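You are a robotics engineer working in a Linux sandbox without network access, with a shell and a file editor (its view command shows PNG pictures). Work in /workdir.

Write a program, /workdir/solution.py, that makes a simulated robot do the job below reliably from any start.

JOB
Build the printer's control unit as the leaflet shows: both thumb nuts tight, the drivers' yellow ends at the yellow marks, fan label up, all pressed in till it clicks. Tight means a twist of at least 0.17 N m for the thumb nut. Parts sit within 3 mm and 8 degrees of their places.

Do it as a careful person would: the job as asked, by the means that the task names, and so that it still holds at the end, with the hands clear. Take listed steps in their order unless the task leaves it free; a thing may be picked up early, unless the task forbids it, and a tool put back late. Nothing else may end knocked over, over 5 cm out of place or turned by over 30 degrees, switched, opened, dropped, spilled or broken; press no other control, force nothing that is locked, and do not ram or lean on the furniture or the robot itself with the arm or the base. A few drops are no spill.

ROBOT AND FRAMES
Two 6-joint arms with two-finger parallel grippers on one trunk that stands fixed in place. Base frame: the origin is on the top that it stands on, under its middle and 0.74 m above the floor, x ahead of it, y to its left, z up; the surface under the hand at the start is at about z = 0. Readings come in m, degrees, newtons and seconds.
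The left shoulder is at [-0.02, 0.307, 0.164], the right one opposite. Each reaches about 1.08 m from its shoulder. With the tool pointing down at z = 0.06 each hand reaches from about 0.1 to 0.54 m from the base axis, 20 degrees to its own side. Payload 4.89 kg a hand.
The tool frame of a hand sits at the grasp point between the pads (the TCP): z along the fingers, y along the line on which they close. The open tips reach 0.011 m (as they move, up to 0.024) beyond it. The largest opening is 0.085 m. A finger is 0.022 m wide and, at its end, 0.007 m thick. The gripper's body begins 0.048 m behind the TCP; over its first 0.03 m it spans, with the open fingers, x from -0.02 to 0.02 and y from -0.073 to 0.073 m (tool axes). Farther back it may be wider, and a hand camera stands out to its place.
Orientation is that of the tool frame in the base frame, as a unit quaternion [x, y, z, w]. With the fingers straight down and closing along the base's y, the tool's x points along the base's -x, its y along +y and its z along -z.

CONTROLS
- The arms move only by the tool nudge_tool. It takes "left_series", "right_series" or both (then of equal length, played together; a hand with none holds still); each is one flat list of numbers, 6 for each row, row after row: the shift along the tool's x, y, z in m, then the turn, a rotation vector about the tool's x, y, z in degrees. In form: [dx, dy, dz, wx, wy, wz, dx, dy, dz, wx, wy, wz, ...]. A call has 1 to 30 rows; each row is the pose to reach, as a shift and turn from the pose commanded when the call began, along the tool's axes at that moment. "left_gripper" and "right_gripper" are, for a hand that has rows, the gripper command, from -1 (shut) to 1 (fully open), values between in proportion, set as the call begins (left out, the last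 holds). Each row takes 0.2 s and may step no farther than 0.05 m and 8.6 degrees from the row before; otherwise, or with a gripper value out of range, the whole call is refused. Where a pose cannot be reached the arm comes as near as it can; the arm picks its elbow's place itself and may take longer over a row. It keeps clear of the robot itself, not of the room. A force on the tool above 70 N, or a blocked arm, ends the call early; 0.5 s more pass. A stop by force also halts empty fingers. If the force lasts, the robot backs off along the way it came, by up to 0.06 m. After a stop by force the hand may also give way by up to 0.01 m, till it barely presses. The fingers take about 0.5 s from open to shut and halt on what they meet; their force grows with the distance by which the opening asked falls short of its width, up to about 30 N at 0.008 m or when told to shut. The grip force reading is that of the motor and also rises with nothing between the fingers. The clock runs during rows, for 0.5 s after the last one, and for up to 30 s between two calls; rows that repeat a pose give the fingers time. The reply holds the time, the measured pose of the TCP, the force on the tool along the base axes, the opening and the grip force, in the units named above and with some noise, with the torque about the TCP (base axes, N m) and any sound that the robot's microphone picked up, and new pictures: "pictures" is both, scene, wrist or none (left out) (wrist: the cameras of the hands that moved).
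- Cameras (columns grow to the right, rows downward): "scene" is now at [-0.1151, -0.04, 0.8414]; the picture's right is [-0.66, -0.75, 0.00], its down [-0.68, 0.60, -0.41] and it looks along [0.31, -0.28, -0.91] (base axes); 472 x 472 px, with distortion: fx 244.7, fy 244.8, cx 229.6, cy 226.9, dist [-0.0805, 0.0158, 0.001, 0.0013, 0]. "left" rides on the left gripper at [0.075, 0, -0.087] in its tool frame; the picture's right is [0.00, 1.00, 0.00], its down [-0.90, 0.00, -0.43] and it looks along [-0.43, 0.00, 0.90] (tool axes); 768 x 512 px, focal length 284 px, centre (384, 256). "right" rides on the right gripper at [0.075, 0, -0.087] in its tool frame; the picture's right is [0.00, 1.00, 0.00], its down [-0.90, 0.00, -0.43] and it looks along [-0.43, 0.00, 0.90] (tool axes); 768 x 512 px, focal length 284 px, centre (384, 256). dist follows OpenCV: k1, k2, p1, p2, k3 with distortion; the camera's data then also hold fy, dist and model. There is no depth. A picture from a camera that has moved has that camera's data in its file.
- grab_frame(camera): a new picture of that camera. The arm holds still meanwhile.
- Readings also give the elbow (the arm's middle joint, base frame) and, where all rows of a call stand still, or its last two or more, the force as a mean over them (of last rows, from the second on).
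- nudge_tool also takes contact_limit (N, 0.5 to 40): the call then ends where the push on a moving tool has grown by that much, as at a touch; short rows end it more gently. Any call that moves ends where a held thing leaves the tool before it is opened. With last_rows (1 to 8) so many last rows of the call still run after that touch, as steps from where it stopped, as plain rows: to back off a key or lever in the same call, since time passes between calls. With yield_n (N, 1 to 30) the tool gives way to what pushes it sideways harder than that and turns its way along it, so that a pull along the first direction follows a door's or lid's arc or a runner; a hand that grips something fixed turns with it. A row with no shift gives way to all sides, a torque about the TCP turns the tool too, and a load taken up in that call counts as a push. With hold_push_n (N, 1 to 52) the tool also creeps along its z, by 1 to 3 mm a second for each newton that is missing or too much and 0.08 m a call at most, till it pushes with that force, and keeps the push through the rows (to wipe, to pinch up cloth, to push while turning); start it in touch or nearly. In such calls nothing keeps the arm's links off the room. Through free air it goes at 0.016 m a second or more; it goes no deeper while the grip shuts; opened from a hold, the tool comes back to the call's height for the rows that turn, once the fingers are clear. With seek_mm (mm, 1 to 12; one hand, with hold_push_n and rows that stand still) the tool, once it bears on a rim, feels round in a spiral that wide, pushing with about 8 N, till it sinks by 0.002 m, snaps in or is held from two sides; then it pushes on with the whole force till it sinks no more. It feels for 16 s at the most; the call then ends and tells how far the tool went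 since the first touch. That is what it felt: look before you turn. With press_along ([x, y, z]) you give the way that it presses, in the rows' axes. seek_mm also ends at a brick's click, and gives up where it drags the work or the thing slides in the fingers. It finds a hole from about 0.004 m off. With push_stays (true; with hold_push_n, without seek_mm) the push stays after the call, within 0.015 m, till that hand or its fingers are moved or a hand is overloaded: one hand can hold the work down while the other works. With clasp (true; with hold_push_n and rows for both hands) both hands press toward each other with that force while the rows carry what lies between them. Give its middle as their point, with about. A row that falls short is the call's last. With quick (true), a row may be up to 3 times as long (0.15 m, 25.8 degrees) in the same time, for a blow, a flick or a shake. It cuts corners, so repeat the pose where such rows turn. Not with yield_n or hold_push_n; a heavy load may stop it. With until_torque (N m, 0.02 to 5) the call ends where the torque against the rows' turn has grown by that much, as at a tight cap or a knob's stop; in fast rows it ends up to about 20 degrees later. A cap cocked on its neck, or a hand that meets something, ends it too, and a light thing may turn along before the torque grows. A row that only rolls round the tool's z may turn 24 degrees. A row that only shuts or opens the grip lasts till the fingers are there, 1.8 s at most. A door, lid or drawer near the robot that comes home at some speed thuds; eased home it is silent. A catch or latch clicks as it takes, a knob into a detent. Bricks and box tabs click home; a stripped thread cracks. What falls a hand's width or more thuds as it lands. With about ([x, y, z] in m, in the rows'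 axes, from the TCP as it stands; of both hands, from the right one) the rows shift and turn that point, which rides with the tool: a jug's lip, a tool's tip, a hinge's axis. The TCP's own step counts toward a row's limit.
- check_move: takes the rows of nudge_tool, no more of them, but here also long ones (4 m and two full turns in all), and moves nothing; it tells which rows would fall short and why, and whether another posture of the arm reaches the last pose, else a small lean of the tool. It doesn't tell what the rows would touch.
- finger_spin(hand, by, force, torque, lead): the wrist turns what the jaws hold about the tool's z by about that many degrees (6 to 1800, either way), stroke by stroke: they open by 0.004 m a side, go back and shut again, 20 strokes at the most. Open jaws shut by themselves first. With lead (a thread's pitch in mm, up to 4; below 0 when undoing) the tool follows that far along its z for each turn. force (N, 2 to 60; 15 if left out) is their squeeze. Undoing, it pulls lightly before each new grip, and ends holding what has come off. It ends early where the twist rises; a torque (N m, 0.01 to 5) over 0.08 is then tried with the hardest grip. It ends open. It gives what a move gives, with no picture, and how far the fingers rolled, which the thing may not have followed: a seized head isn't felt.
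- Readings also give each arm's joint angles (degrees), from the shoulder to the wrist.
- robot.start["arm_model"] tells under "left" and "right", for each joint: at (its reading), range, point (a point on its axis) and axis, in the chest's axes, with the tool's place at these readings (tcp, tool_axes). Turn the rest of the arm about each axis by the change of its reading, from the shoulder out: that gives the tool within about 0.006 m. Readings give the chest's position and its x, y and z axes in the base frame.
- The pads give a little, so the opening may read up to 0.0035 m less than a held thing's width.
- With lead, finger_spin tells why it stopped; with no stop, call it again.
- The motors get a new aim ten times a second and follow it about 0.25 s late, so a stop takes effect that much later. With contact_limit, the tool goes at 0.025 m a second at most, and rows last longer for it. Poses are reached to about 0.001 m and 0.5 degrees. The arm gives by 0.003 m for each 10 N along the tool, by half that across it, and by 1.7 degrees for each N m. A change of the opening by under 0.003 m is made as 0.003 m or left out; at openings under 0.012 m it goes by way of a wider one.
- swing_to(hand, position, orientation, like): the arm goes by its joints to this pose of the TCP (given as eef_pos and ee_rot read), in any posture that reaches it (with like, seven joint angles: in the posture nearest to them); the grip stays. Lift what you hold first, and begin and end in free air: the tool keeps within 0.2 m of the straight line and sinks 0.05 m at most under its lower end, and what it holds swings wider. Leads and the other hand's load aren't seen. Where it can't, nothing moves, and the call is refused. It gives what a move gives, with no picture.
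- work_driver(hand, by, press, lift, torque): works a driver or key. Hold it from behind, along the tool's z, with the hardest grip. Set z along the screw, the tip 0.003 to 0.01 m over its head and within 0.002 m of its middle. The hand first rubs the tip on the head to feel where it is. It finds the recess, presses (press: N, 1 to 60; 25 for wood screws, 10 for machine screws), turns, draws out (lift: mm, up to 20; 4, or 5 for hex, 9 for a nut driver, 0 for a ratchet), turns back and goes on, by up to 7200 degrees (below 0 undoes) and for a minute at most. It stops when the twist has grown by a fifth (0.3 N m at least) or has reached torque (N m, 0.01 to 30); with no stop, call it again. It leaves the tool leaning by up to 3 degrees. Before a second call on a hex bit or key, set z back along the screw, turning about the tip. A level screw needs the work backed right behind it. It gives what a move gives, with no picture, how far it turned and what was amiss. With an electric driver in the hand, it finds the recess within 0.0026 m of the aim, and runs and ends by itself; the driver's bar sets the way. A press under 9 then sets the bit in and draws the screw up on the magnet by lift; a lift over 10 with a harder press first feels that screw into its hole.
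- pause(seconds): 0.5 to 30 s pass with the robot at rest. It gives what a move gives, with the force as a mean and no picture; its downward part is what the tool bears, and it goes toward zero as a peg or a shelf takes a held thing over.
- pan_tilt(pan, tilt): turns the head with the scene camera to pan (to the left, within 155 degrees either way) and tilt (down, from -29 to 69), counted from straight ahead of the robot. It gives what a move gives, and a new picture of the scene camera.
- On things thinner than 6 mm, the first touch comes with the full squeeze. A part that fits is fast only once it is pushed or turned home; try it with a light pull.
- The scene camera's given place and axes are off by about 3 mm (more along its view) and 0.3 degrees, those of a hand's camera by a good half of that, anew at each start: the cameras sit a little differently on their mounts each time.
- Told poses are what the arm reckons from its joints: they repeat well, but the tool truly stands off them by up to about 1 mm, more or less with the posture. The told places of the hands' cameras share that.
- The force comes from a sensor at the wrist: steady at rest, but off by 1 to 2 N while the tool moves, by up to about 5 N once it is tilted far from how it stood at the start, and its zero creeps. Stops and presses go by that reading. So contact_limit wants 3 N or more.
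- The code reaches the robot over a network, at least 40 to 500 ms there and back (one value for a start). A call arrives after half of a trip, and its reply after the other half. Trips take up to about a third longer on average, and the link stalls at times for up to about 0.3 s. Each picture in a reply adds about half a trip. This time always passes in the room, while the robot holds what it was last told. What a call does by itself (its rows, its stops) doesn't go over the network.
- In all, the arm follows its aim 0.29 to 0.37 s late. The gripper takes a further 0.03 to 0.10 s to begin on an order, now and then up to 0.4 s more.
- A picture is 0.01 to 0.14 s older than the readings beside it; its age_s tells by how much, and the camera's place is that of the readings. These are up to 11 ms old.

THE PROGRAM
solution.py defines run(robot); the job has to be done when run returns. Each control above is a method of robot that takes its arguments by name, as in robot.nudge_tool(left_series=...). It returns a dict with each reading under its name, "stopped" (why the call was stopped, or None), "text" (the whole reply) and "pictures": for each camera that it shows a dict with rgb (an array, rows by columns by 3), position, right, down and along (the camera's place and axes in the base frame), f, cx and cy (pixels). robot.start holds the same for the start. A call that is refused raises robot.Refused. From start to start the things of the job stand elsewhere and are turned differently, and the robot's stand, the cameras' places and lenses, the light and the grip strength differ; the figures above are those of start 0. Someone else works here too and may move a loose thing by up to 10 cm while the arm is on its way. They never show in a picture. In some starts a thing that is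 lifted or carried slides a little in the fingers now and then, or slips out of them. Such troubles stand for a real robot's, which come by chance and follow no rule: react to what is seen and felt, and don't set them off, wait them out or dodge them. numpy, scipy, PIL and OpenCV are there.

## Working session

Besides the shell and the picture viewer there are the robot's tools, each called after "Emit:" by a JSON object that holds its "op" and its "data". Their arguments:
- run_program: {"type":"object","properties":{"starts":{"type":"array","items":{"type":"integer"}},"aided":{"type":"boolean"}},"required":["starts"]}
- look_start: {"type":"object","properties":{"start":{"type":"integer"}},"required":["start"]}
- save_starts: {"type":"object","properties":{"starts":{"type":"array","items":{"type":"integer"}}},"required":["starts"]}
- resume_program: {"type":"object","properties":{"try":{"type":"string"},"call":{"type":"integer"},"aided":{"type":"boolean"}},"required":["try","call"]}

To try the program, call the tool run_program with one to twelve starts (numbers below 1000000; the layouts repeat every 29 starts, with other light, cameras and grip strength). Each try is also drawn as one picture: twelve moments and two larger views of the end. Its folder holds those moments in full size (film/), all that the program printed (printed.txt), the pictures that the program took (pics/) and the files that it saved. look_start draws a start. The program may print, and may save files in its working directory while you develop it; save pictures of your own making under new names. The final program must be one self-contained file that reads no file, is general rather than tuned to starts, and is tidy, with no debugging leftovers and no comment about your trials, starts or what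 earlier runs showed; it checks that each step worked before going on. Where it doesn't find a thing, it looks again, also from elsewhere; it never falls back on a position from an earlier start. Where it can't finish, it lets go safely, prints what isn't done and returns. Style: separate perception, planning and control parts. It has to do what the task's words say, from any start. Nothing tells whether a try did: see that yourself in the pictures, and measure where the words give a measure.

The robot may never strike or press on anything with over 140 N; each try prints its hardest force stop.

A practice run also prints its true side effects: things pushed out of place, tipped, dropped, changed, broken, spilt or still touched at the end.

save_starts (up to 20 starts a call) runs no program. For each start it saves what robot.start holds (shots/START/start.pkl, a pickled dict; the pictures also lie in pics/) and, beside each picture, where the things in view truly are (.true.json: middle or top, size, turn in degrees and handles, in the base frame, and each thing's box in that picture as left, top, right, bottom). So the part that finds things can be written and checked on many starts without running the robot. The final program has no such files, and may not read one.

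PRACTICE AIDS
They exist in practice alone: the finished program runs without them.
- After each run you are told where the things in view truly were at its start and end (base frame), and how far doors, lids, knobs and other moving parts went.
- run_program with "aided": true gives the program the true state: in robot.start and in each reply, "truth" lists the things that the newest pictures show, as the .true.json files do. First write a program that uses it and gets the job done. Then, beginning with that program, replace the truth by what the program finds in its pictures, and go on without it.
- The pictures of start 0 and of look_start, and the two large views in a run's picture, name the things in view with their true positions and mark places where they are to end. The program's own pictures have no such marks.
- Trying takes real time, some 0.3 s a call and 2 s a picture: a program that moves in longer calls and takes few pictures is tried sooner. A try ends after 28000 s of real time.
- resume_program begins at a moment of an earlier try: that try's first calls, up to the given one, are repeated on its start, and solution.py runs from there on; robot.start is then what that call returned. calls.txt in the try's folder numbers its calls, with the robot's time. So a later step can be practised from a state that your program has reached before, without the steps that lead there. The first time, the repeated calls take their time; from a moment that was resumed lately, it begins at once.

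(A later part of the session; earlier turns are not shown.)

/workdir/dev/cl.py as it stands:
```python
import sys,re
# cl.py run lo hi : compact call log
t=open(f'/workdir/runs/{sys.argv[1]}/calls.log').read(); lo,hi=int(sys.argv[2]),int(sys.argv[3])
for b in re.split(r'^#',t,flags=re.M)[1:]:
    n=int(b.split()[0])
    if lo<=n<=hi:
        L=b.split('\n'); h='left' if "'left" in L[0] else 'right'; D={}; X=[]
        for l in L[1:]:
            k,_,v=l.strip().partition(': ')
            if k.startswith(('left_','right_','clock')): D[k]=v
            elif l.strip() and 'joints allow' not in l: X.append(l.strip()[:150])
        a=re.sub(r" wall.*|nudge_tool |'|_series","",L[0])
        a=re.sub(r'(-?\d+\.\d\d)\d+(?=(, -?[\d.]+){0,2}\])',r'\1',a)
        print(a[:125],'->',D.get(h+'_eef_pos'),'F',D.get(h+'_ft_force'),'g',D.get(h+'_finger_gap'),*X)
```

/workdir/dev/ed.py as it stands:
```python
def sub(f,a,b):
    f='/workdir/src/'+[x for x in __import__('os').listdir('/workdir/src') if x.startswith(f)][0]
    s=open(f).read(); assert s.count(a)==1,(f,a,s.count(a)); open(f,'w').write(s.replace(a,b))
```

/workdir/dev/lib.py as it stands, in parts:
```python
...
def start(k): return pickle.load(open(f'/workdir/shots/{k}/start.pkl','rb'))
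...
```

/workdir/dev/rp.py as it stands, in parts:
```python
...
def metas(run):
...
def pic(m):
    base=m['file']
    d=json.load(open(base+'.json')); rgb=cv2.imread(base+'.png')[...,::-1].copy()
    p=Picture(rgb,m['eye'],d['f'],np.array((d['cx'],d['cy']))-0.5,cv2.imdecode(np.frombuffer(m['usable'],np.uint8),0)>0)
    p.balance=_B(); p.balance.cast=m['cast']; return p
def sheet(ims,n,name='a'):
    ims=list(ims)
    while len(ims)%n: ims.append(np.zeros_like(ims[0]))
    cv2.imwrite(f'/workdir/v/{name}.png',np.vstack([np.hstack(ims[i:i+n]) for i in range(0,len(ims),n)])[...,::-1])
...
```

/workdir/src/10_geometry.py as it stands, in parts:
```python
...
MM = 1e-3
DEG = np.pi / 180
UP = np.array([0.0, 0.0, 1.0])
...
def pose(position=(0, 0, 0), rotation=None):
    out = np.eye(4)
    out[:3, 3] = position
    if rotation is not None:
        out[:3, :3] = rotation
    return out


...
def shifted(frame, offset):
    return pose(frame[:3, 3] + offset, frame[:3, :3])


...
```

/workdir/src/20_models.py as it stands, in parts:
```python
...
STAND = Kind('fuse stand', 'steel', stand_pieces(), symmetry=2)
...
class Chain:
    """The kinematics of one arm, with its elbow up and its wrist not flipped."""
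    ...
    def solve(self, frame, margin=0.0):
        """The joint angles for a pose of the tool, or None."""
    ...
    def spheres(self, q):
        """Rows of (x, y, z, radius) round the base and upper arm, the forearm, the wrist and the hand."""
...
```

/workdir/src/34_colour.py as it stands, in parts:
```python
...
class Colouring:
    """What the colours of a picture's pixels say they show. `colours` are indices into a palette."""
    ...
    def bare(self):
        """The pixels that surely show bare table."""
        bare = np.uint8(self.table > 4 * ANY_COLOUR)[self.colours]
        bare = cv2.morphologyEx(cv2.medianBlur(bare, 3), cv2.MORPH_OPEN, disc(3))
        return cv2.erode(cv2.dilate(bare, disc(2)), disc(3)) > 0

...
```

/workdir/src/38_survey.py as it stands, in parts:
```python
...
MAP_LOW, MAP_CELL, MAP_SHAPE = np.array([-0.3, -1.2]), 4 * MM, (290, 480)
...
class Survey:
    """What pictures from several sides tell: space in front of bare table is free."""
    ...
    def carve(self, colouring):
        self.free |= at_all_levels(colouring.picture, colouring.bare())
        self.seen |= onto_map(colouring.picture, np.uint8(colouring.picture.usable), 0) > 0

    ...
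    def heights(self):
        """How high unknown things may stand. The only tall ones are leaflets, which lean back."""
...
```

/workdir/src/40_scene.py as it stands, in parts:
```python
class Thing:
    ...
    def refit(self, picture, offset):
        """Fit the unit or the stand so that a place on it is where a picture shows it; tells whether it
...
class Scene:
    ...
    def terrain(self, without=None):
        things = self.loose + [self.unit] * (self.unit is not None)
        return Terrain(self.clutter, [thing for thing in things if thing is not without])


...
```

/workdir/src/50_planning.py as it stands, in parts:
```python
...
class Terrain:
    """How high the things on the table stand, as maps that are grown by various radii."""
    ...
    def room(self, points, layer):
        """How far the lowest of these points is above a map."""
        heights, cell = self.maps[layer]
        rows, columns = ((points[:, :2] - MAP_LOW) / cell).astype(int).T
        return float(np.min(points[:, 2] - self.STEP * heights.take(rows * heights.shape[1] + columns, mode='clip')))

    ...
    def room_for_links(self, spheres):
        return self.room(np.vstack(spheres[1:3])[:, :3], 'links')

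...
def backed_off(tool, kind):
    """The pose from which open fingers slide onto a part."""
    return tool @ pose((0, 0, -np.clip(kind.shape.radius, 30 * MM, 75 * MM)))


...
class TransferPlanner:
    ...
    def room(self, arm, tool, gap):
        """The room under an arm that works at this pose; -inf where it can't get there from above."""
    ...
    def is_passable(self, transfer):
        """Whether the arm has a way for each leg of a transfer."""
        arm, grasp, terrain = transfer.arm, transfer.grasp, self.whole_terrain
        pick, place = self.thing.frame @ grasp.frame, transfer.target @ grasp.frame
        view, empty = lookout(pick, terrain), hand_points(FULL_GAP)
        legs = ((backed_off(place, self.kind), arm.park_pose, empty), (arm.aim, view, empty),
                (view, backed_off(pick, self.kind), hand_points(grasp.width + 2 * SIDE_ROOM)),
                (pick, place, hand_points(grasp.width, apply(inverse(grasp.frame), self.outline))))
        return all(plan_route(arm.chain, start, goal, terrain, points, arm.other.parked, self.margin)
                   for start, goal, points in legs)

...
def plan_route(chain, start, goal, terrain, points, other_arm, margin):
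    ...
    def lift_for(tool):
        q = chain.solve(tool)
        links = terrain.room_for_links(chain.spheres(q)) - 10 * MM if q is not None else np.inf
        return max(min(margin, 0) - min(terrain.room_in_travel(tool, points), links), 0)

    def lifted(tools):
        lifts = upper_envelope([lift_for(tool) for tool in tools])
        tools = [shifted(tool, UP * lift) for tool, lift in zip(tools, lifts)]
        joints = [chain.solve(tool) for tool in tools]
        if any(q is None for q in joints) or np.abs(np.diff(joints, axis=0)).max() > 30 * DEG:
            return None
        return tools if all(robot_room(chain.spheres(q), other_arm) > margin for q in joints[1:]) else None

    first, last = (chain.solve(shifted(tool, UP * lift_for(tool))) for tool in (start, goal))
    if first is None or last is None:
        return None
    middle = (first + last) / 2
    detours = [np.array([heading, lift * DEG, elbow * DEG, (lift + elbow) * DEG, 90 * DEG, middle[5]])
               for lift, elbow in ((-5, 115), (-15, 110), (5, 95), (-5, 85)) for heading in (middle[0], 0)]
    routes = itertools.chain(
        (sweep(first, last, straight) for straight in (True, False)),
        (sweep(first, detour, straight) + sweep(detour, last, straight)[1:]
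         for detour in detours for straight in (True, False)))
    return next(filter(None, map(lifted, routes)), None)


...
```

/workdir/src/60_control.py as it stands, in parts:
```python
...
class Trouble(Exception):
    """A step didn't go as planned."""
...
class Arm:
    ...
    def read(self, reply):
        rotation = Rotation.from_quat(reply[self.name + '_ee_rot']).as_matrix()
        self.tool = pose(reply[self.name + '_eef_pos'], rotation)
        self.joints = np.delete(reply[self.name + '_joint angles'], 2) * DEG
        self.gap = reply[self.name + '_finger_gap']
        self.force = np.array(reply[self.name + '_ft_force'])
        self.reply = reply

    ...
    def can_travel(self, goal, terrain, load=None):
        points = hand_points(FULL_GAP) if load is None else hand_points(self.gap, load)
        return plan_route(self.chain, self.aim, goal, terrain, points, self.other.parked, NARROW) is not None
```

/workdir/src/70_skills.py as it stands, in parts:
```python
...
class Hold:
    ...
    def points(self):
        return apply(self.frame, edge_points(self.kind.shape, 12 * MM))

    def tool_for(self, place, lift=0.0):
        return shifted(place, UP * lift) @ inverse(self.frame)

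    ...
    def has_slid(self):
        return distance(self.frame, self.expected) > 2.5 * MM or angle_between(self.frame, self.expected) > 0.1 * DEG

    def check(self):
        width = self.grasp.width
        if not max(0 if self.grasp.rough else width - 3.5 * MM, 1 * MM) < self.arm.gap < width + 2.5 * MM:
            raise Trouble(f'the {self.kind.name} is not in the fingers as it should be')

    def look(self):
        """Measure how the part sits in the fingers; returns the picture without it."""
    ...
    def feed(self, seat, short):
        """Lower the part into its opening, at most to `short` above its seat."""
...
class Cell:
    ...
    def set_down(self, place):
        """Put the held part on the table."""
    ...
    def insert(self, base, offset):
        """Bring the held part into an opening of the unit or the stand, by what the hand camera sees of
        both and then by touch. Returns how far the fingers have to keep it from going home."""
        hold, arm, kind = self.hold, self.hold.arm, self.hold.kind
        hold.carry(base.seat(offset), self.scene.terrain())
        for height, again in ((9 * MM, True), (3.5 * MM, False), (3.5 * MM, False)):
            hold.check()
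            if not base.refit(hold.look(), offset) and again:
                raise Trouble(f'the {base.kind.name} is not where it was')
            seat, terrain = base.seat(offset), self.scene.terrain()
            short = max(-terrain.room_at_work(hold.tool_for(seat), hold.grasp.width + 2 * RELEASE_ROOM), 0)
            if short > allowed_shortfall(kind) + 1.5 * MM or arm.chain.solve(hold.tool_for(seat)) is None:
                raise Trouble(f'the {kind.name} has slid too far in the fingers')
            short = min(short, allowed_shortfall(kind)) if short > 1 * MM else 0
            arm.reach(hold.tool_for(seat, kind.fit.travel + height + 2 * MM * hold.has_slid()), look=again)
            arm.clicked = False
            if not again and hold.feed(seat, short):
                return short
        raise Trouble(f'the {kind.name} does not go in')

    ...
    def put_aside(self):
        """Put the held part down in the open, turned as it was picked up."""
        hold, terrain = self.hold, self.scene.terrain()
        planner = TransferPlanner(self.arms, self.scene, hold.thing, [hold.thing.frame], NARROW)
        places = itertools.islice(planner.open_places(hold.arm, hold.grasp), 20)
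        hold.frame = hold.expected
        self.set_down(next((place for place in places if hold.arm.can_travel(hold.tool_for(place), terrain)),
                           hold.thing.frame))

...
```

```bash
cd /workdir; python - <<'E'
exec(open('/workdir/dev/ed.py').read())
sub('70','''        for height, again in ((9 * MM, True), (3.5 * MM, False), (3.5 * MM, False)):
            hold.check()
            if not base.refit(hold.look(), offset) and again:
                raise Trouble(f'the {base.kind.name} is not where it was')
''','''        for height, from_afar in ((9 * MM, True), (3.5 * MM, False), (3.5 * MM, False)):
            hold.check()
            picture = hold.look()
            if from_afar or base.kind is not STAND:  # close up, the fingers hide the stand
                if not base.refit(picture, offset) and from_afar:
                    raise Trouble(f'the {base.kind.name} is not where it was')
''')
sub('70','''hold.has_slid()), look=again)
            arm.clicked = False
            if not again and hold.feed(seat, short):''','''hold.has_slid()), look=from_afar)
            arm.clicked = False
            if not from_afar and hold.feed(seat, short):''')
E
grep -n "53[0-9] " runs/019_start145/log.txt | cut -c1-220; python dev/cl.py 019_start145 533 537; grep -n "WORK_LOW\|WORK_HIGH\|MAP_LOW\|def unsurveyed_heights" -A0 src/*.py; sed -n 1,139p src/38_survey.py
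```

```text
173:[532 1293s] ===== blue fuse wall 1328 cpu 125 mem 146
174:[533 1298s] examine blue f L0.90 A0.57 B0.98 OK [ 0.6275 -0.1398  0.0025] [1. 0. 0.] [ 0.  -2.  -0.3] [1.5 0.  0. ] [('blade fuse', [0.5, -0.2, 0.5], 90)]
175:[533 1298s] plan blue fuse right table  lean 62 28 w 18.8 area 13 [ 0.526 -0.126] 2.2s
176:[535 1307s] see blue f L0.91 A0.52 B1.00 OK [ 0.6282 -0.1403  0.0025] [1. 0. 0.] [ 0.  -0.6  0.4] [0.5 0.  0. ] [('blade fuse', [-0.2, 0.3, 0.5], 90)]
177:[536 1310s] TROUBLE the right arm did not get there (stopped in row 9 (right hand): the arm was blocked (hand on something outside); the commanded pose is now the measured one) ['pick', 'travel', 'cross', 'fly', 'fol
533 {right: 15 rows [0.247, 0.1953, -0.1376, -0.33, 23.16, -0.76], quick: True, right_gripper: 1.0, pictures: wrist} -> [0.6262, -0.1547, 0.0781] F [0.2, 1.9, -0.3] g 0.0847
534 {right: 13 rows [-0.0034, 0.0079, -0.1536, 47.73, 2.34, -151.75], quick: True, right_gripper: 1.0} -> [0.6344, -0.0929, 0.2191] F [0.5, 4.1, -1.6] g 0.0847
535 {right: 6 rows [-0.0076, 0.0023, -0.002, 1.34, 3.11, -15.23], quick: True, right_gripper: 1.0, pictures: wrist} -> [0.6342, -0.0871, 0.2137] F [0.5, 4.4, -1.6] g 0.0847
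536 {right: 10 rows [-0.1537, -0.0004, 0.0919, 0.30, -0.06, -0.26], quick: True, right_gripper: -0.36941176470588233} -> [0.6293, -0.0976, 0.1023] F [0.6, 4.2, -1.9] g 0.0268 the right wrist leant on something, up to 70 N hardest press of base, trunk or arm so far: 67 N stops so far: 1 stopped in row 9 (right hand): the arm was blocked (hand on something outside); the commanded pose is now the measured one
537 {right: 1 rows [0.0, 0.0, 0.0, 0.0, 0.0, 0.0], right_gripper: -0.251764705882353} -> [0.6293, -0.0976, 0.1026] F [0.8, 4.2, -1.9] g 0.0319 hardest press of base, trunk or arm so far: 67 N stops so far: 1
src/38_survey.py:7:MAP_LOW, MAP_CELL, MAP_SHAPE = np.array([-0.3, -1.2]), 4 * MM, (290, 480)
src/38_survey.py:8:MAP_POINTS = MAP_LOW + (np.moveaxis(np.indices(MAP_SHAPE), 0, -1) + 0.5) * MAP_CELL
src/38_survey.py:9:WORK_LOW, WORK_HIGH = np.array([-0.02, -1.0]), np.array([0.72, 0.5])
--
src/38_survey.py:15:    return np.all((points[..., :2] > WORK_LOW + margin) & (points[..., :2] < WORK_HIGH - margin), -1)
--
src/38_survey.py:18:def unsurveyed_heights():
--
src/38_survey.py:87:        heights[MAP_POINTS[..., 0] < WORK_LOW[0]] = 0
--
src/38_survey.py:90:        depths = MAP_POINTS[..., 0] - np.maximum.accumulate(np.where(heights > 0, MAP_LOW[0], MAP_POINTS[..., 0]), 0)
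--
src/50_planning.py:17:                tops.append((corners[:, 2].max() / self.STEP, (corners[:, :2] - MAP_LOW) / self.FINE - 0.5))
--
src/50_planning.py:31:        rows, columns = ((points[:, :2] - MAP_LOW) / cell).astype(int).T


# =============================================================================
# Perception: a map of the table and of the parts on it
# =============================================================================

MAP_LOW, MAP_CELL, MAP_SHAPE = np.array([-0.3, -1.2]), 4 * MM, (290, 480)
MAP_POINTS = MAP_LOW + (np.moveaxis(np.indices(MAP_SHAPE), 0, -1) + 0.5) * MAP_CELL
WORK_LOW, WORK_HIGH = np.array([-0.02, -1.0]), np.array([0.72, 0.5])
LEVELS = np.array([0, 7, 14, 22, 32, 45, 60, 80, 100, 130, 160, 200, 240, 280]) * MM
OVERHANG, WALL_HEIGHT, LEAFLET_SLOPE = 3, 1.0, 2.1


def inside_work_area(points, margin=0.0):
    return np.all((points[..., :2] > WORK_LOW + margin) & (points[..., :2] < WORK_HIGH - margin), -1)


def unsurveyed_heights():
    """Heights to keep above before anything is seen: low things, then leaflets, then the wall."""
    return np.float32(np.interp(MAP_POINTS[..., 0], (0.48, 0.66, 0.685, 0.69), (0.07, 0.27, 0.27, WALL_HEIGHT)))


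def onto_map(picture, image, z):
    """An image of a picture's size, as it falls on the map at height z; zero outside the view."""
    cells = np.array([[0, MAP_CELL, MAP_POINTS[0, 0, 0]], [MAP_CELL, 0, MAP_POINTS[0, 0, 1]], [0, 0, z], [0, 0, 1]])
    local = inverse(picture.eye)[:3] @ cells
    lens = np.array([[picture.focal, 0, picture.centre[0]], [0, picture.focal, picture.centre[1]], [0, 0, 1]])
    warped = cv2.warpPerspective(image, lens @ local, MAP_SHAPE[::-1], flags=cv2.INTER_NEAREST | cv2.WARP_INVERSE_MAP)
    in_front = local[2, 0] * np.arange(MAP_SHAPE[1]) > 0.02 - local[2, 2] - local[2, 1] * np.arange(MAP_SHAPE[0])[:, None]
    return warped * in_front


def at_all_levels(picture, mask):
    return np.array([onto_map(picture, np.uint8(mask), z) for z in LEVELS]) > 0


def footprint(shape, frame, margin):
    cells = (apply(frame, shape.vertices)[:, :2] - MAP_POINTS[0, 0]) / MAP_CELL
    mask = cv2.fillConvexPoly(np.zeros(MAP_SHAPE, np.uint8), cv2.convexHull(np.int32(cells[:, ::-1] * 16)), 1, shift=4)
    return cv2.dilate(mask, disc(round(margin / MAP_CELL))) > 0


class Survey:
    """What pictures from several sides tell: space in front of bare table is free."""

    def __init__(self, colourings, arm_bases):
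        self.colourings, self.stock = colourings, inside_work_area(MAP_POINTS)
        for base in arm_bases:
            self.stock &= np.linalg.norm(MAP_POINTS - base[:2], axis=2) > 90 * MM
        self.free = np.zeros((len(LEVELS), *MAP_SHAPE), bool)
        self.seen = np.zeros(MAP_SHAPE, bool)
        for colouring in colourings:
            self.carve(colouring)
        depths, bare = MAP_POINTS[:, 0, 0], self.free[0, :, inside_work_area(MAP_POINTS).any(0)].sum(0)
        ended = (depths > 0.68) & (bare <= 0.6 * np.interp(0.66, depths, bare))
        self.wall = depths[ended].min(initial=0.76)

    def carve(self, colouring):
        self.free |= at_all_levels(colouring.picture, colouring.bare())
        self.seen |= onto_map(colouring.picture, np.uint8(colouring.picture.usable), 0) > 0

    def explain(self, things):
        """Take known things off the map, with the space that only they hide."""
        hidden, other = np.zeros_like(self.free), np.zeros_like(self.free)
        for colouring in self.colourings:
            picture = colouring.picture
            covered = np.zeros_like(picture.usable)
            for thing in things:
                if picture.shows(apply(thing.frame, thing.kind.shape.vertices)).any():
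                    covered |= picture.covered_by(thing.kind.shape, thing.frame, 5)
            hidden |= at_all_levels(picture, covered)
            other |= at_all_levels(picture, picture.usable & ~covered)
        self.free |= hidden & ~other
        for thing in things:
            self.free |= footprint(thing.kind.shape, thing.frame, 8 * MM)

    def is_taken(self, point, radius):
        return np.any(~self.free[1] & (np.linalg.norm(MAP_POINTS - point[:2], axis=2) < radius))

    def heights(self):
        """How high unknown things may stand. The only tall ones are leaflets, which lean back."""
        taken = ~self.free
        taken[:OVERHANG] = np.logical_or.accumulate(taken[OVERHANG - 1::-1], 0)[::-1]
        heights = np.append(LEVELS, LEVELS[-1])[np.logical_and.accumulate(taken, 0).sum(0)]
        heights = np.where(self.seen, heights, np.minimum(heights, unsurveyed_heights()))
        heights = np.where(MAP_POINTS[..., 0] < 0.45, np.minimum(heights, 0.1), heights)
        heights[MAP_POINTS[..., 0] < WORK_LOW[0]] = 0
        heights = cv2.morphologyEx(np.float32(heights), cv2.MORPH_OPEN, np.ones((3, 3)))
        heights = np.maximum(heights, cv2.morphologyEx(heights * (heights > 0.11), cv2.MORPH_CLOSE, disc(8)))
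        depths = MAP_POINTS[..., 0] - np.maximum.accumulate(np.where(heights > 0, MAP_LOW[0], MAP_POINTS[..., 0]), 0)
        heights = np.float32(np.where(heights > 0.11, np.minimum(heights, 0.025 + LEAFLET_SLOPE * depths), heights))
        heights[MAP_POINTS[..., 0] > self.wall] = WALL_HEIGHT
        return heights

    def hints(self, kind):
        """The middles of the heaps that have a part's size; those first that have most of its
        colour and stand free."""
        shares, views = np.zeros(MAP_SHAPE), np.full(MAP_SHAPE, 0.01)
        for colouring in self.colourings:
            picture, matches = colouring.picture, np.uint8(colouring.evidence(kind.colour) > 0)
            shares += onto_map(picture, matches[colouring.colours], LEVELS[1])
            views += onto_map(picture, np.uint8(picture.usable), LEVELS[1])
        taken = np.uint8(~self.free[:OVERHANG].all(0) & self.seen & self.stock)
        sizes, found = np.sort(kind.shape.high - kind.shape.low), []
        for neck in (2, 4, 6):
            labels, _ = ndimage.label(ndimage.binary_opening(taken, np.ones((neck, neck))))
            for cells in ndimage.value_indices(labels, ignore_value=0).values():
                centre, sides, _ = cv2.minAreaRect(np.float32(MAP_POINTS[cells]))
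                share = np.mean(shares[cells] / views[cells])
                if (0.5 * sizes[2] < max(sides) + MAP_CELL < 1.15 * sizes[2] + 30 * MM and share > 0.03
                        and min(sides) < 1.15 * sizes[1] + 25 * MM
                        and all(np.linalg.norm(centre - place[:2]) > 0.4 * sizes[2] for _, place in found)):
                    heap = np.zeros(MAP_SHAPE, np.uint8)
                    heap[cells] = 1
                    ring = cv2.dilate(heap, disc(4)) > cv2.dilate(heap, disc(2))
                    found.append((share * np.mean(self.free[:OVERHANG, ring]) ** 4, np.append(centre, 0)))
        return [place for _, place in sorted(found, key=lambda entry: -entry[0])]

    def views(self, kind, place):
        """The pictures that show a place best."""
        around = place + 0.7 * kind.shape.radius * np.vstack([np.eye(3)[:2], -np.eye(3)[:2], np.zeros(3)])
        worth = [colouring.picture.shows(around).mean() ** 2 / np.linalg.norm(colouring.picture.eye[:3, 3] - place)
                 for colouring in self.colourings]
        return [self.colourings[i] for i in np.argsort(worth)[::-1][:3] if worth[i] > 0.4 * max(worth)]

    def sightings(self, kind):
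        """What may be things of a kind and is not yet explained: clear sightings as they turn up, then
        the doubtful ones, the best first."""
        reach, doubtful = np.clip(0.3 * kind.shape.radius, 7 * MM, 25 * MM), []
        for place in self.hints(kind)[:14]:
            if self.views(kind, place) and self.is_taken(place, kind.shape.radius / 2):
                sighting = search(kind, self.views(kind, place), place, reach, 2)
                if sighting.worth > 1.85:
                    yield sighting
                elif sighting.worth > 1.1:
                    doubtful.append((sighting, place))
        for sighting, place in sorted(doubtful, key=lambda entry: -entry[0].worth)[:8]:
            if self.is_taken(place, kind.shape.radius / 2):
                yield sighting
```

```bash
cd /workdir; grep -n "class Chain" -A75 src/20_models.py; ls runs/019_start145 | head -8; ls runs/019_start145/pics | tail -12;  python dev/cl.py 019_start145 534 536 | head -3; grep -A12 "^#536" runs/019_start145/calls.log
```

```text
336:class Chain:
337-    """The kinematics of one arm, with its elbow up and its wrist not flipped."""
338-    UPPER, FORE, DROP, OFFSET, TOOL = 0.425, 0.392, 0.1, 0.134, 0.242
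339-
340-    def __init__(self, name, start):
341-        model = start['arm_model'][name]
342-        self.side = 1 if name == 'right' else -1
343-        self.shoulder = np.add(start['chest position'], model['point'][0])
344-        self.limits = np.delete(model['range'], 2, 0) * DEG
345-        self.flange = np.array([[-1, 0, 0], [0, 0, self.side], [0, self.side, 0]])
346-
347-    def _joints_in_plane(self, q):
348-        """The elbow, the forearm's end and the wrist centre as (outward, sideways, up)."""
349-        pitch = q[1] + q[2] - q[3]
350-        elbow = self.UPPER * np.array([np.sin(q[1]), 0, np.cos(q[1])])
351-        end = elbow + self.FORE * np.array([np.sin(q[1] + q[2]), 0, np.cos(q[1] + q[2])])
352-        return elbow, end, end + (self.DROP * np.cos(pitch), self.side * self.OFFSET, -self.DROP * np.sin(pitch))
353-
354-    def tool(self, q):
355-        plane = turn(2, self.side * q[0])
356-        rotation = plane @ turn(1, q[1] + q[2] - q[3]) @ turn(0, -self.side * q[4]) @ turn(1, q[5]) @ self.flange
357-        wrist = self.shoulder + plane @ self._joints_in_plane(q)[2]
358-        return pose(wrist + self.TOOL * rotation[:, 2], rotation)
359-
360-    def solve(self, frame, margin=0.0):
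361-        """The joint angles for a pose of the tool, or None."""
362-        wrist = frame[:3, 3] - self.TOOL * frame[:3, 2] - self.shoulder
363-        outward_squared = wrist[0] ** 2 + wrist[1] ** 2 - self.OFFSET ** 2
364-        if outward_squared < 0.07 ** 2:
365-            return None
366-        outward = np.sqrt(outward_squared)
367-        heading = wrap(np.arctan2(wrist[1], wrist[0]) - np.arctan2(self.side * self.OFFSET, outward))
368-        local = turn(2, -heading) @ frame[:3, :3]
369-        bend, pitch = np.arccos(np.clip(self.side * local[1, 2], -1, 1)), np.arctan2(-local[0, 2], -local[2, 2])
370-        x, z = outward - self.DROP * np.cos(pitch), wrist[2] + self.DROP * np.sin(pitch)
371-        cosine = (x * x + z * z - self.UPPER ** 2 - self.FORE ** 2) / (2 * self.UPPER * self.FORE)
372-        if not -0.93 < cosine < 0.95 or not 15 * DEG < bend < 165 * DEG:
373-            return None
374-        elbow = np.arccos(cosine)
375-        lift = np.arctan2(x, z) - np.arctan2(self.FORE * np.sin(elbow), self.UPPER + self.FORE * cosine)
376-        roll = (turn(1, pitch) @ turn(0, -self.side * bend)).T @ local @ self.flange.T
377-        q = np.array([self.side * heading, lift, elbow, (lift + elbow - pitch + np.pi / 2) % (2 * np.pi) - np.pi / 2,
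378-                      bend, np.arctan2(roll[0, 2], roll[0, 0])])
379-        return q if np.all(q > self.limits[:, 0] + margin) and np.all(q < self.limits[:, 1] - margin) else None
380-
381-    def spheres(self, q):
382-        """Rows of (x, y, z, radius) round the base and upper arm, the forearm, the wrist and the hand."""
383-        def row(a, b, count, radius):
384-            share = np.arange(count)[:, None] / (count - 1)
385-            return np.column_stack([a + share * np.subtract(b, a), np.full(count, radius)])
386-
387-        def moved(frame, *rows):
388-            rows = np.vstack(rows)
389-            return np.column_stack([apply(frame, rows[:, :3]), rows[:, 3]])
390-
391-        elbow, end, wrist = self._joints_in_plane(q)
392-        plane, aside = pose(self.shoulder, turn(2, self.side * q[0])), np.array([0, self.side * self.OFFSET, 0])
393-        return (moved(plane, row((0, 0, -0.16), (0, 0, 0), 5, 0.064), row(0.4 * aside, 1.15 * aside, 3, 0.068),
394-                      row(aside, elbow + aside, 10, 0.068)),
395-                moved(plane, row(elbow, end, 10, 0.06)),
396-                moved(plane, row(end, end + aside, 4, 0.058), row(end + aside, wrist, 3, 0.05)),
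397-                moved(self.tool(q), row((0, 0, -0.27), (0, 0, -0.11), 5, 0.045),
398-                      [(0.08, 0, -0.1, 0.048), (-0.045, 0, -0.1, 0.036)],
399-                      row((0, -0.062, -0.085), (0, -0.046, 0), 3, 0.034),
400-                      row((0, 0.062, -0.085), (0, 0.046, 0), 3, 0.034)))
T0012_001_unit.jpg
T0014_002_see.jpg
T0015_003_see.jpg
T0029_004_unit.jpg
T0030_005_see.jpg
T0032_006_see.jpg
T0037_007_hand.jpg
T0037_008_unit.jpg
752_right.json
752_right.png
753_right.json
753_right.png
754_right.json
754_right.png
755_right.json
755_right.png
756_right.json
756_right.png
757_right.json
757_right.png
534 {right: 13 rows [-0.0034, 0.0079, -0.1536, 47.73, 2.34, -151.75], quick: True, right_gripper: 1.0} -> [0.6344, -0.0929, 0.2191] F [0.5, 4.1, -1.6] g 0.0847
535 {right: 6 rows [-0.0076, 0.0023, -0.002, 1.34, 3.11, -15.23], quick: True, right_gripper: 1.0, pictures: wrist} -> [0.6342, -0.0871, 0.2137] F [0.5, 4.4, -1.6] g 0.0847
536 {right: 10 rows [-0.1537, -0.0004, 0.0919, 0.30, -0.06, -0.26], quick: True, right_gripper: -0.36941176470588233} -> [0.6293, -0.0976, 0.1023] F [0.6, 4.2, -1.9] g 0.0268 the right wrist leant on something, up to 70 N hardest press of base, trunk or arm so far: 67 N stops so far: 1 stopped in row 9 (right hand): the arm was blocked (hand on something outside); the commanded pose is now the measured one
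#536 nudge_tool {'right_series': '10 rows [-0.1537, -0.0004, 0.0919, 0.3012, -0.0692, -0.2628]', 'quick': True, 'right_gripper': -0.36941176470588233} wall 1.9 total 1342
    clock: 1310.1
    left_eef_pos: [0.3882, 0.3302, 0.3067]
    left_ee_rot: [-0.068, 0.998, 0.0, 0.0]
    left_ft_force: [1.0, 0.2, -0.5]
    left_torque: [-0.05, 0.15, 0.02]
    left_finger_gap: 0.0847
    left_grasp_force: 0.0
    right_eef_pos: [0.6293, -0.0976, 0.1023]
    right_ee_rot: [-0.558, 0.651, -0.346, -0.381]
    right_ft_force: [0.6, 4.2, -1.9]
    right_torque: [-0.57, 0.11, 0.03]
    right_finger_gap: 0.0268
```

```bash
cd /workdir; cat > /tmp/a.py <<'E'
exec(open('/workdir/dev/rp.py').read())
S=start(0); ch=Chain('right',S)
T=pose([0.6293, -0.0976, 0.1023],Rotation.from_quat([-0.558, 0.651, -0.346, -0.381]).as_matrix())
q=ch.solve(T); print(q/DEG); sp=ch.spheres(q); print(sp[1][-3:]); print(sp[2]); print(sp[3][:6])
M=metas('019_start145'); ms=[m for m in M if m['tag']=='pic' and 500<m['n']<545]; print([m['n'] for m in ms])
m=[m for m in M if m['tag']=='pic'][0:4]
sheet([pic(x).rgb for x in m],2)
print([ (t['name'],t['centre'],t['size'],t['yaw']) for x in m for t in x['truth'] if 'leaf' in t['name']])
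E
python /tmp/a.py; ls runs/019_start145/film | head -20
```

```text
[ 32.239  55.319  51.441  56.778 133.002 -28.155]
[[ 0.602 -0.078  0.318  0.06 ]
 [ 0.638 -0.056  0.305  0.06 ]
 [ 0.673 -0.033  0.293  0.06 ]]
[[ 0.673 -0.033  0.293  0.058]
 [ 0.649  0.004  0.293  0.058]
 [ 0.625  0.042  0.293  0.058]
 [ 0.602  0.08   0.293  0.058]
 [ 0.602  0.08   0.293  0.05 ]
 [ 0.629  0.097  0.254  0.05 ]
 [ 0.656  0.114  0.216  0.05 ]]
[[ 0.659  0.139  0.229  0.045]
 [ 0.655  0.104  0.21   0.045]
 [ 0.65   0.069  0.192  0.045]
 [ 0.646  0.034  0.173  0.045]
 [ 0.641 -0.001  0.154  0.045]
 [ 0.633 -0.047  0.22   0.048]]
[503, 504, 505, 506, 508, 509, 510, 511, 512, 513, 514, 515, 516, 522, 523, 525, 533, 535, 542, 543, 544]
[]
00_0s.png
01_55s.png
02_98s.png
03_177s.png
04_281s.png
05_393s.png
06_605s.png
07_788s.png
08_974s.png
09_1202s.png
10_1409s.png
11_1710s.png
```

View /workdir/v/a.png

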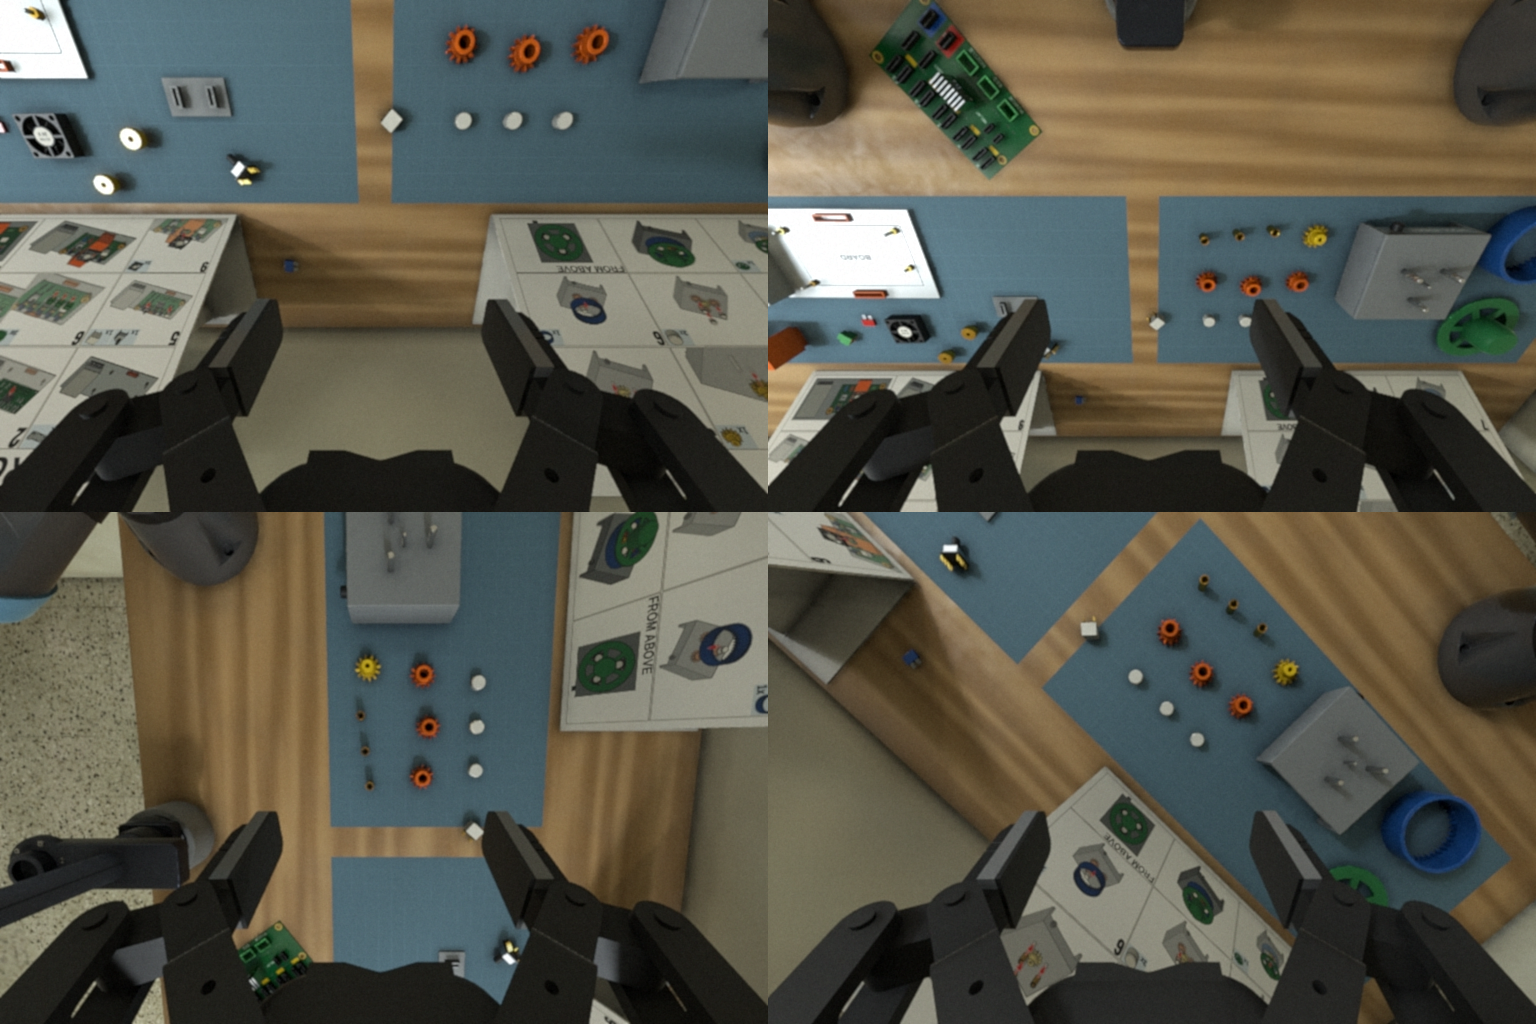

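```bash
cd /workdir; sed -n 1,92p src/34_colour.py; cat > /tmp/a.py <<'E'
exec(open('/workdir/dev/rp.py').read())
S=start(0); ch=Chain('right',S); bases=[Chain(h,S).shoulder for h in ('left','right')]
M=metas('019_start145'); ms=[m for m in M if m['tag']=='pic' and 500<m['n']<536]
C=[Colouring(pic(m)) for m in ms]
sv=Survey(C[:9],bases); maps=[sv.heights()]
for c in C[9:]: sv.carve(c)
maps.append(sv.heights()); print(sv.wall)
def show(h):
    im=cv2.applyColorMap(np.uint8(np.clip(h/0.3,0,1)*255),cv2.COLORMAP_JET)[...,::-1]
    return cv2.resize(im[170:270,200:420],None,fx=3.5,fy=3.5,interpolation=0)
ims=[show(h) for h in maps]
T=pose([0.6293, -0.0976, 0.1023],Rotation.from_quat([-0.558, 0.651, -0.346, -0.381]).as_matrix())
for h in maps: print(Terrain(h,[]).room_for_links(ch.spheres(ch.solve(T))))
for im in ims:
    for s in np.vstack(ch.spheres(ch.solve(T))[2:]):
        c=((s[:2]-MAP_LOW)/MAP_CELL-(170,200))*3.5; cv2.circle(im,(int(c[1]),int(c[0])),3,(255,255,255),1)
bs=[np.where(c.bare()[...,None],c.picture.rgb//2+np.uint8([0,100,0]),c.picture.rgb) for c in C]
top=np.hstack(ims); rest=np.vstack([np.hstack([cv2.resize(b,(385,257)) for b in r]) for r in (bs[0:4],bs[4:8],bs[-4:])])
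cv2.imwrite('/workdir/v/a.png',np.vstack([top,rest])[...,::-1])
E
python /tmp/a.py
```

```text
# =============================================================================
# Perception: colours, and searching for parts by them
# =============================================================================

class Colour(namedtuple('Colour', 'red blue light saturation hue shading')):
    """Two opponent chromas, the log of the lightness, and three spreads."""

    def density(self, tones):
        axis = unit((self.red, self.blue)).tolist()
        red, blue, light = tones[..., 0] - self.red, tones[..., 1] - self.blue, tones[..., 2] - self.light
        squares = (((red * axis[0] + blue * axis[1]) / self.saturation) ** 2
                   + ((blue * axis[0] - red * axis[1]) / self.hue) ** 2 + (light / self.shading) ** 2)
        return np.exp(-np.minimum(squares, 80) / 2) / ((2 * np.pi) ** 1.5 * self.saturation * self.hue * self.shading)


MAT = Colour(-0.25, 0.11, -0.95, 0.025, 0.02, 0.2)
TABLE_COLOURS = (MAT, Colour(-0.22, 0.08, -1.3, 0.03, 0.025, 0.25), Colour(-0.17, 0.04, -1.65, 0.04, 0.03, 0.35),
                 Colour(0.25, -0.155, -0.52, 0.05, 0.02, 0.1), Colour(0.35, -0.22, -0.82, 0.04, 0.02, 0.17),
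                 Colour(0.39, -0.245, -1.3, 0.045, 0.02, 0.3), Colour(0.28, -0.105, -1.12, 0.055, 0.016, 0.25))
MATERIAL_COLOURS = {
    'black': Colour(0.01, -0.01, -2.2, 0.12, 0.1, 0.65), 'white': Colour(0.01, -0.01, -0.45, 0.06, 0.045, 0.35),
    'steel': Colour(0.01, -0.01, -0.95, 0.07, 0.05, 0.5), 'brass': Colour(0.39, -0.37, -1.25, 0.24, 0.05, 0.45),
    'yellow': Colour(0.53, -0.6, -0.9, 0.25, 0.05, 0.35), 'copper': Colour(0.29, -0.25, -1.25, 0.25, 0.13, 0.5),
    'orange': Colour(0.9, -0.29, -1.25, 0.3, 0.06, 0.4), 'red': Colour(1.3, -0.07, -1.35, 0.3, 0.05, 0.35),
    'green': Colour(-0.35, -0.43, -1.4, 0.15, 0.06, 0.55), 'pcb': Colour(-0.37, -0.42, -1.8, 0.24, 0.1, 0.45),
    'blue': Colour(-0.66, 0.57, -1.25, 0.18, 0.05, 0.4), 'navy': Colour(-0.6, 0.52, -1.15, 0.25, 0.07, 0.6),
    'purple': Colour(-0.07, 0.41, -1.15, 0.15, 0.08, 0.45)}
ANY_COLOUR = 0.1


def tones_of(rgb):
    red, green, blue = np.moveaxis(rgb * np.float32((1, 1, 1.07)) / 255, -1, 0)
    light = (red + green + blue) / 3 + 0.03
    return np.stack([0.87 * (red - (green + blue) / 2) / light, 0.75 * (blue - green) / light, np.log(light)], -1)


def table_density(tones):
    return sum(colour.density(tones) for colour in TABLE_COLOURS) / len(TABLE_COLOURS)


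class WhiteBalance:
    """The colour cast of a camera, taken from the picture that has shown most of the mat."""

    def __init__(self):
        self.cast, self.support = np.zeros(3, np.float32), 50

    def learn(self, picture):
        offsets = (tones_of(picture.rgb[::6, ::6])[picture.usable[::6, ::6]] - MAT[:3]) * (1, 1, 0)
        cast = np.zeros(3)
        for radius in (0.11, 0.08, 0.05, 0.04, 0.03):
            near = np.linalg.norm(offsets - cast, axis=1) < radius
            cast = offsets[near].sum(0) / max(near.sum(), 1)
        if near.sum() > self.support:
            self.cast, self.support = np.float32(cast), near.sum()


class Colouring:
    """What the colours of a picture's pixels say they show. `colours` are indices into a palette."""

    def __init__(self, picture):
        codes = (blur(picture.rgb, 0.5) // 2) @ np.int32((1 << 14, 1 << 7, 1))
        palette, colours = np.unique(np.where(picture.usable, codes, -1), return_inverse=True)
        self.picture, self.colours, self.known = picture, np.int32(colours).reshape(codes.shape), {}
        self.is_real = palette >= 0
        self.tones = tones_of(np.float32(palette[:, None] >> (14, 7, 0) & 127) * 2 + 0.5) - picture.balance.cast
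        sample = self.tones[self.colours[picture.usable][::37]]
        exposures = np.linspace(-0.5, 0.5, 11)
        fits = [np.log(table_density(sample - UP * exposure) + ANY_COLOUR).sum() - 50 * abs(exposure)
                for exposure in exposures]
        self.tones[:, 2] -= exposures[np.argmax(fits)]
        self.table = table_density(self.tones) * self.is_real
        self.anything = (0.2 * self.table + ANY_COLOUR
                         + sum(colour.density(self.tones) for colour in MATERIAL_COLOURS.values()) / 16)

    def evidence(self, material):
        """The log odds of each colour for a material against all else; for the table they are at most 0."""
        if material not in self.known:
            if material in MATERIAL_COLOURS:
                odds = np.log((MATERIAL_COLOURS[material].density(self.tones) + ANY_COLOUR / 4) / self.anything)
                odds = np.clip(odds, np.where(self.table > 4 * ANY_COLOUR, -2.5, -1.2), 2)
            else:
                odds = np.clip(np.log((self.table + 1e-9) / self.anything), -1.8, 0)
            self.known[material] = np.float32(odds * self.is_real)
        return self.known[material]

    def bare(self):
        """The pixels that surely show bare table."""
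        bare = np.uint8(self.table > 4 * ANY_COLOUR)[self.colours]
        bare = cv2.morphologyEx(cv2.medianBlur(bare, 3), cv2.MORPH_OPEN, disc(3))
        return cv2.erode(cv2.dilate(bare, disc(2)), disc(3)) > 0
0.746
-0.11889508380648
-0.11889508380648
```

View /workdir/v/a.png

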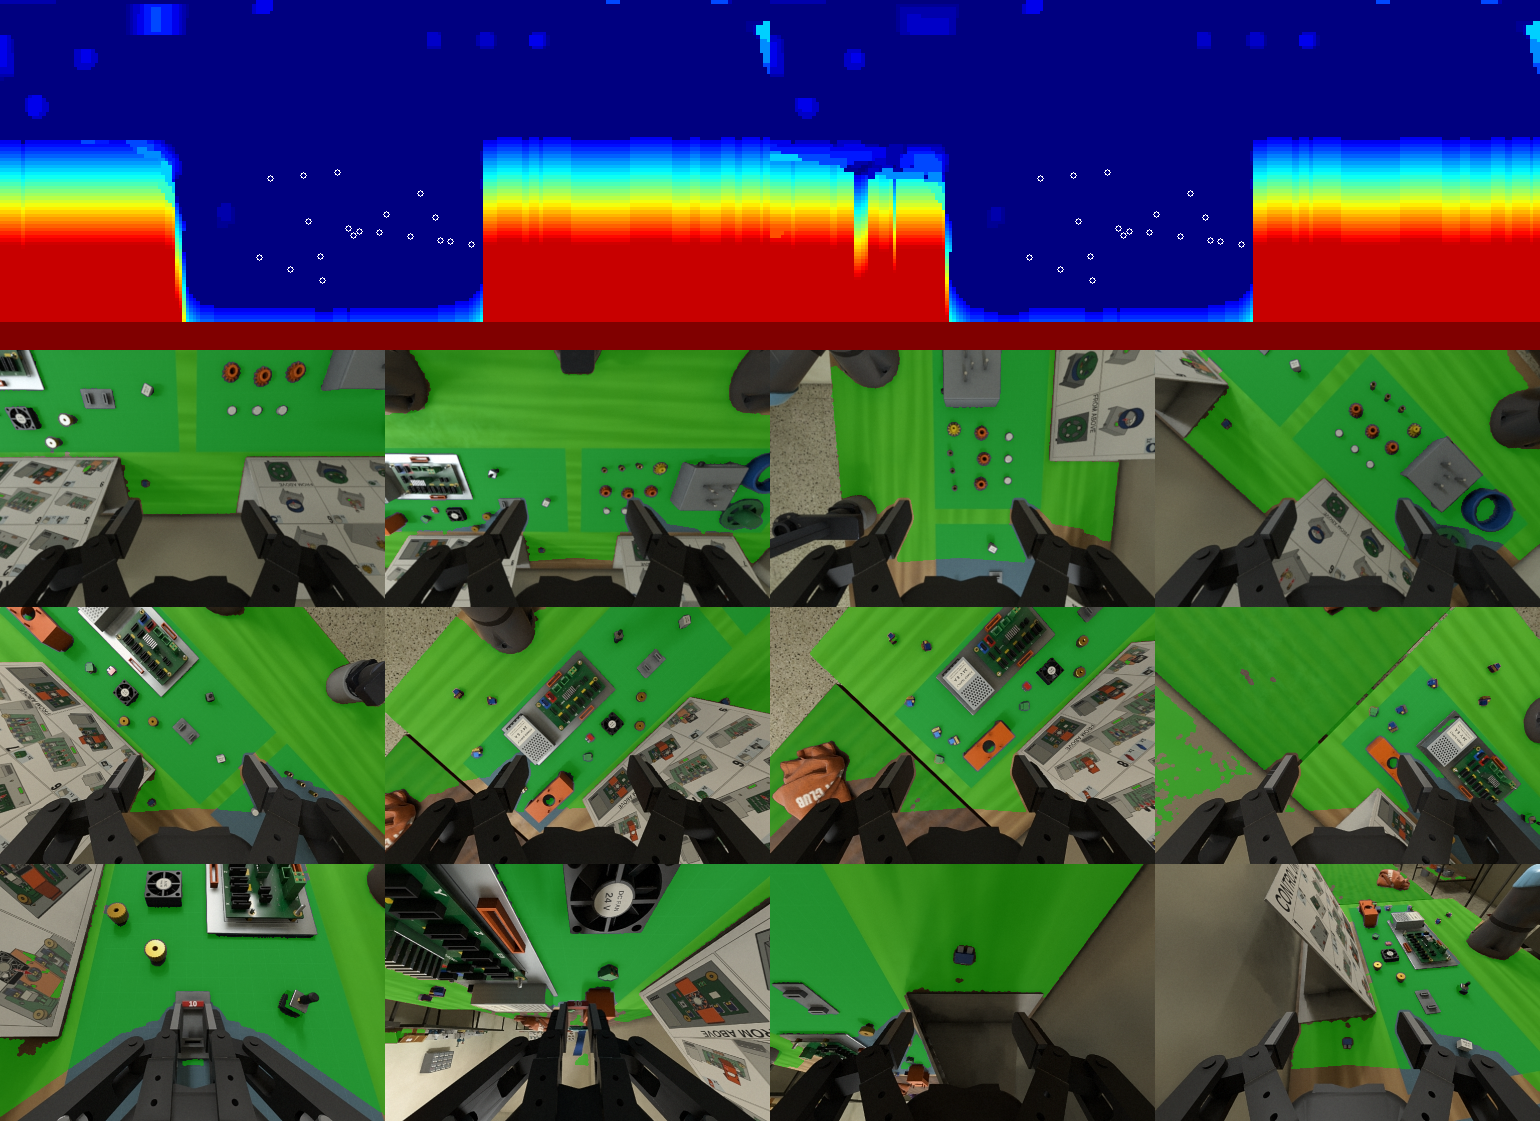

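```bash
cd /workdir; python - <<'E'
exec(open('/workdir/dev/ed.py').read())
sub('50','''        return self.room(np.vstack(spheres[1:3])[:, :3], 'links')''','''        return self.room(np.vstack([*spheres[1:3], spheres[3][1]])[:, :3], 'links')''')
sub('50','''    first, last = (chain.solve(shifted(tool, UP * lift_for(tool))) for tool in (start, goal))
    if first is None or last is None:
        return None
''','''    first, last = (chain.solve(shifted(tool, UP * lift_for(tool))) for tool in (start, goal))
    arrival = chain.solve(goal)
    if any(q is None for q in (first, last, arrival)) or terrain.room_for_links(chain.spheres(arrival)) < -5 * MM:
        return None
''')
sub('50','''        legs = ((backed_off(place, self.kind), arm.park_pose, empty), (arm.aim, view, empty),''','''        legs = ((arm.park_pose, backed_off(place, self.kind), empty), (arm.aim, view, empty),''')
sub('70','''        self.set_down(next((place for place in places if hold.arm.can_travel(hold.tool_for(place), terrain)),
                           hold.thing.frame))''','''        places = (place for place in places if hold.arm.can_travel(hold.tool_for(place), terrain, hold.points()))
        self.set_down(next(places, hold.thing.frame))''')
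E
grep -l "no board" runs/*/log.txt runs/*/printed.txt; grep -h "no way" runs/01[5-9]*/log.txt runs/020*/log.txt | cut -c1-200;  grep -H "no way" runs/01[5-9]*/log.txt | cut -c1-50
```

```text
runs/015_start123/log.txt
runs/015_start123/printed.txt
[117 346s] TROUBLE no way for the right arm ['move_on', 'pick', 'travel', 'cross']
[337 910s] TROUBLE no way for the right arm ['free_hands', 'put_aside', 'set_down', 'carry', 'travel', 'cross']
[337 910s] TROUBLE no way for the right arm ['free_hands', 'put_aside', 'set_down', 'carry', 'travel', 'cross']
[407 1141s] TROUBLE no way for the right arm ['move_on', 'pick', 'travel', 'cross']
runs/018_start134/log.txt:[117 346s] TROUBLE no wa
runs/019_start148/log.txt:[337 910s] TROUBLE no wa
runs/019_start148/log.txt:[337 910s] TROUBLE no wa
runs/019_start148/log.txt:[407 1141s] TROUBLE no wgrep: runs/020*/log.txt: No such file or directory
```

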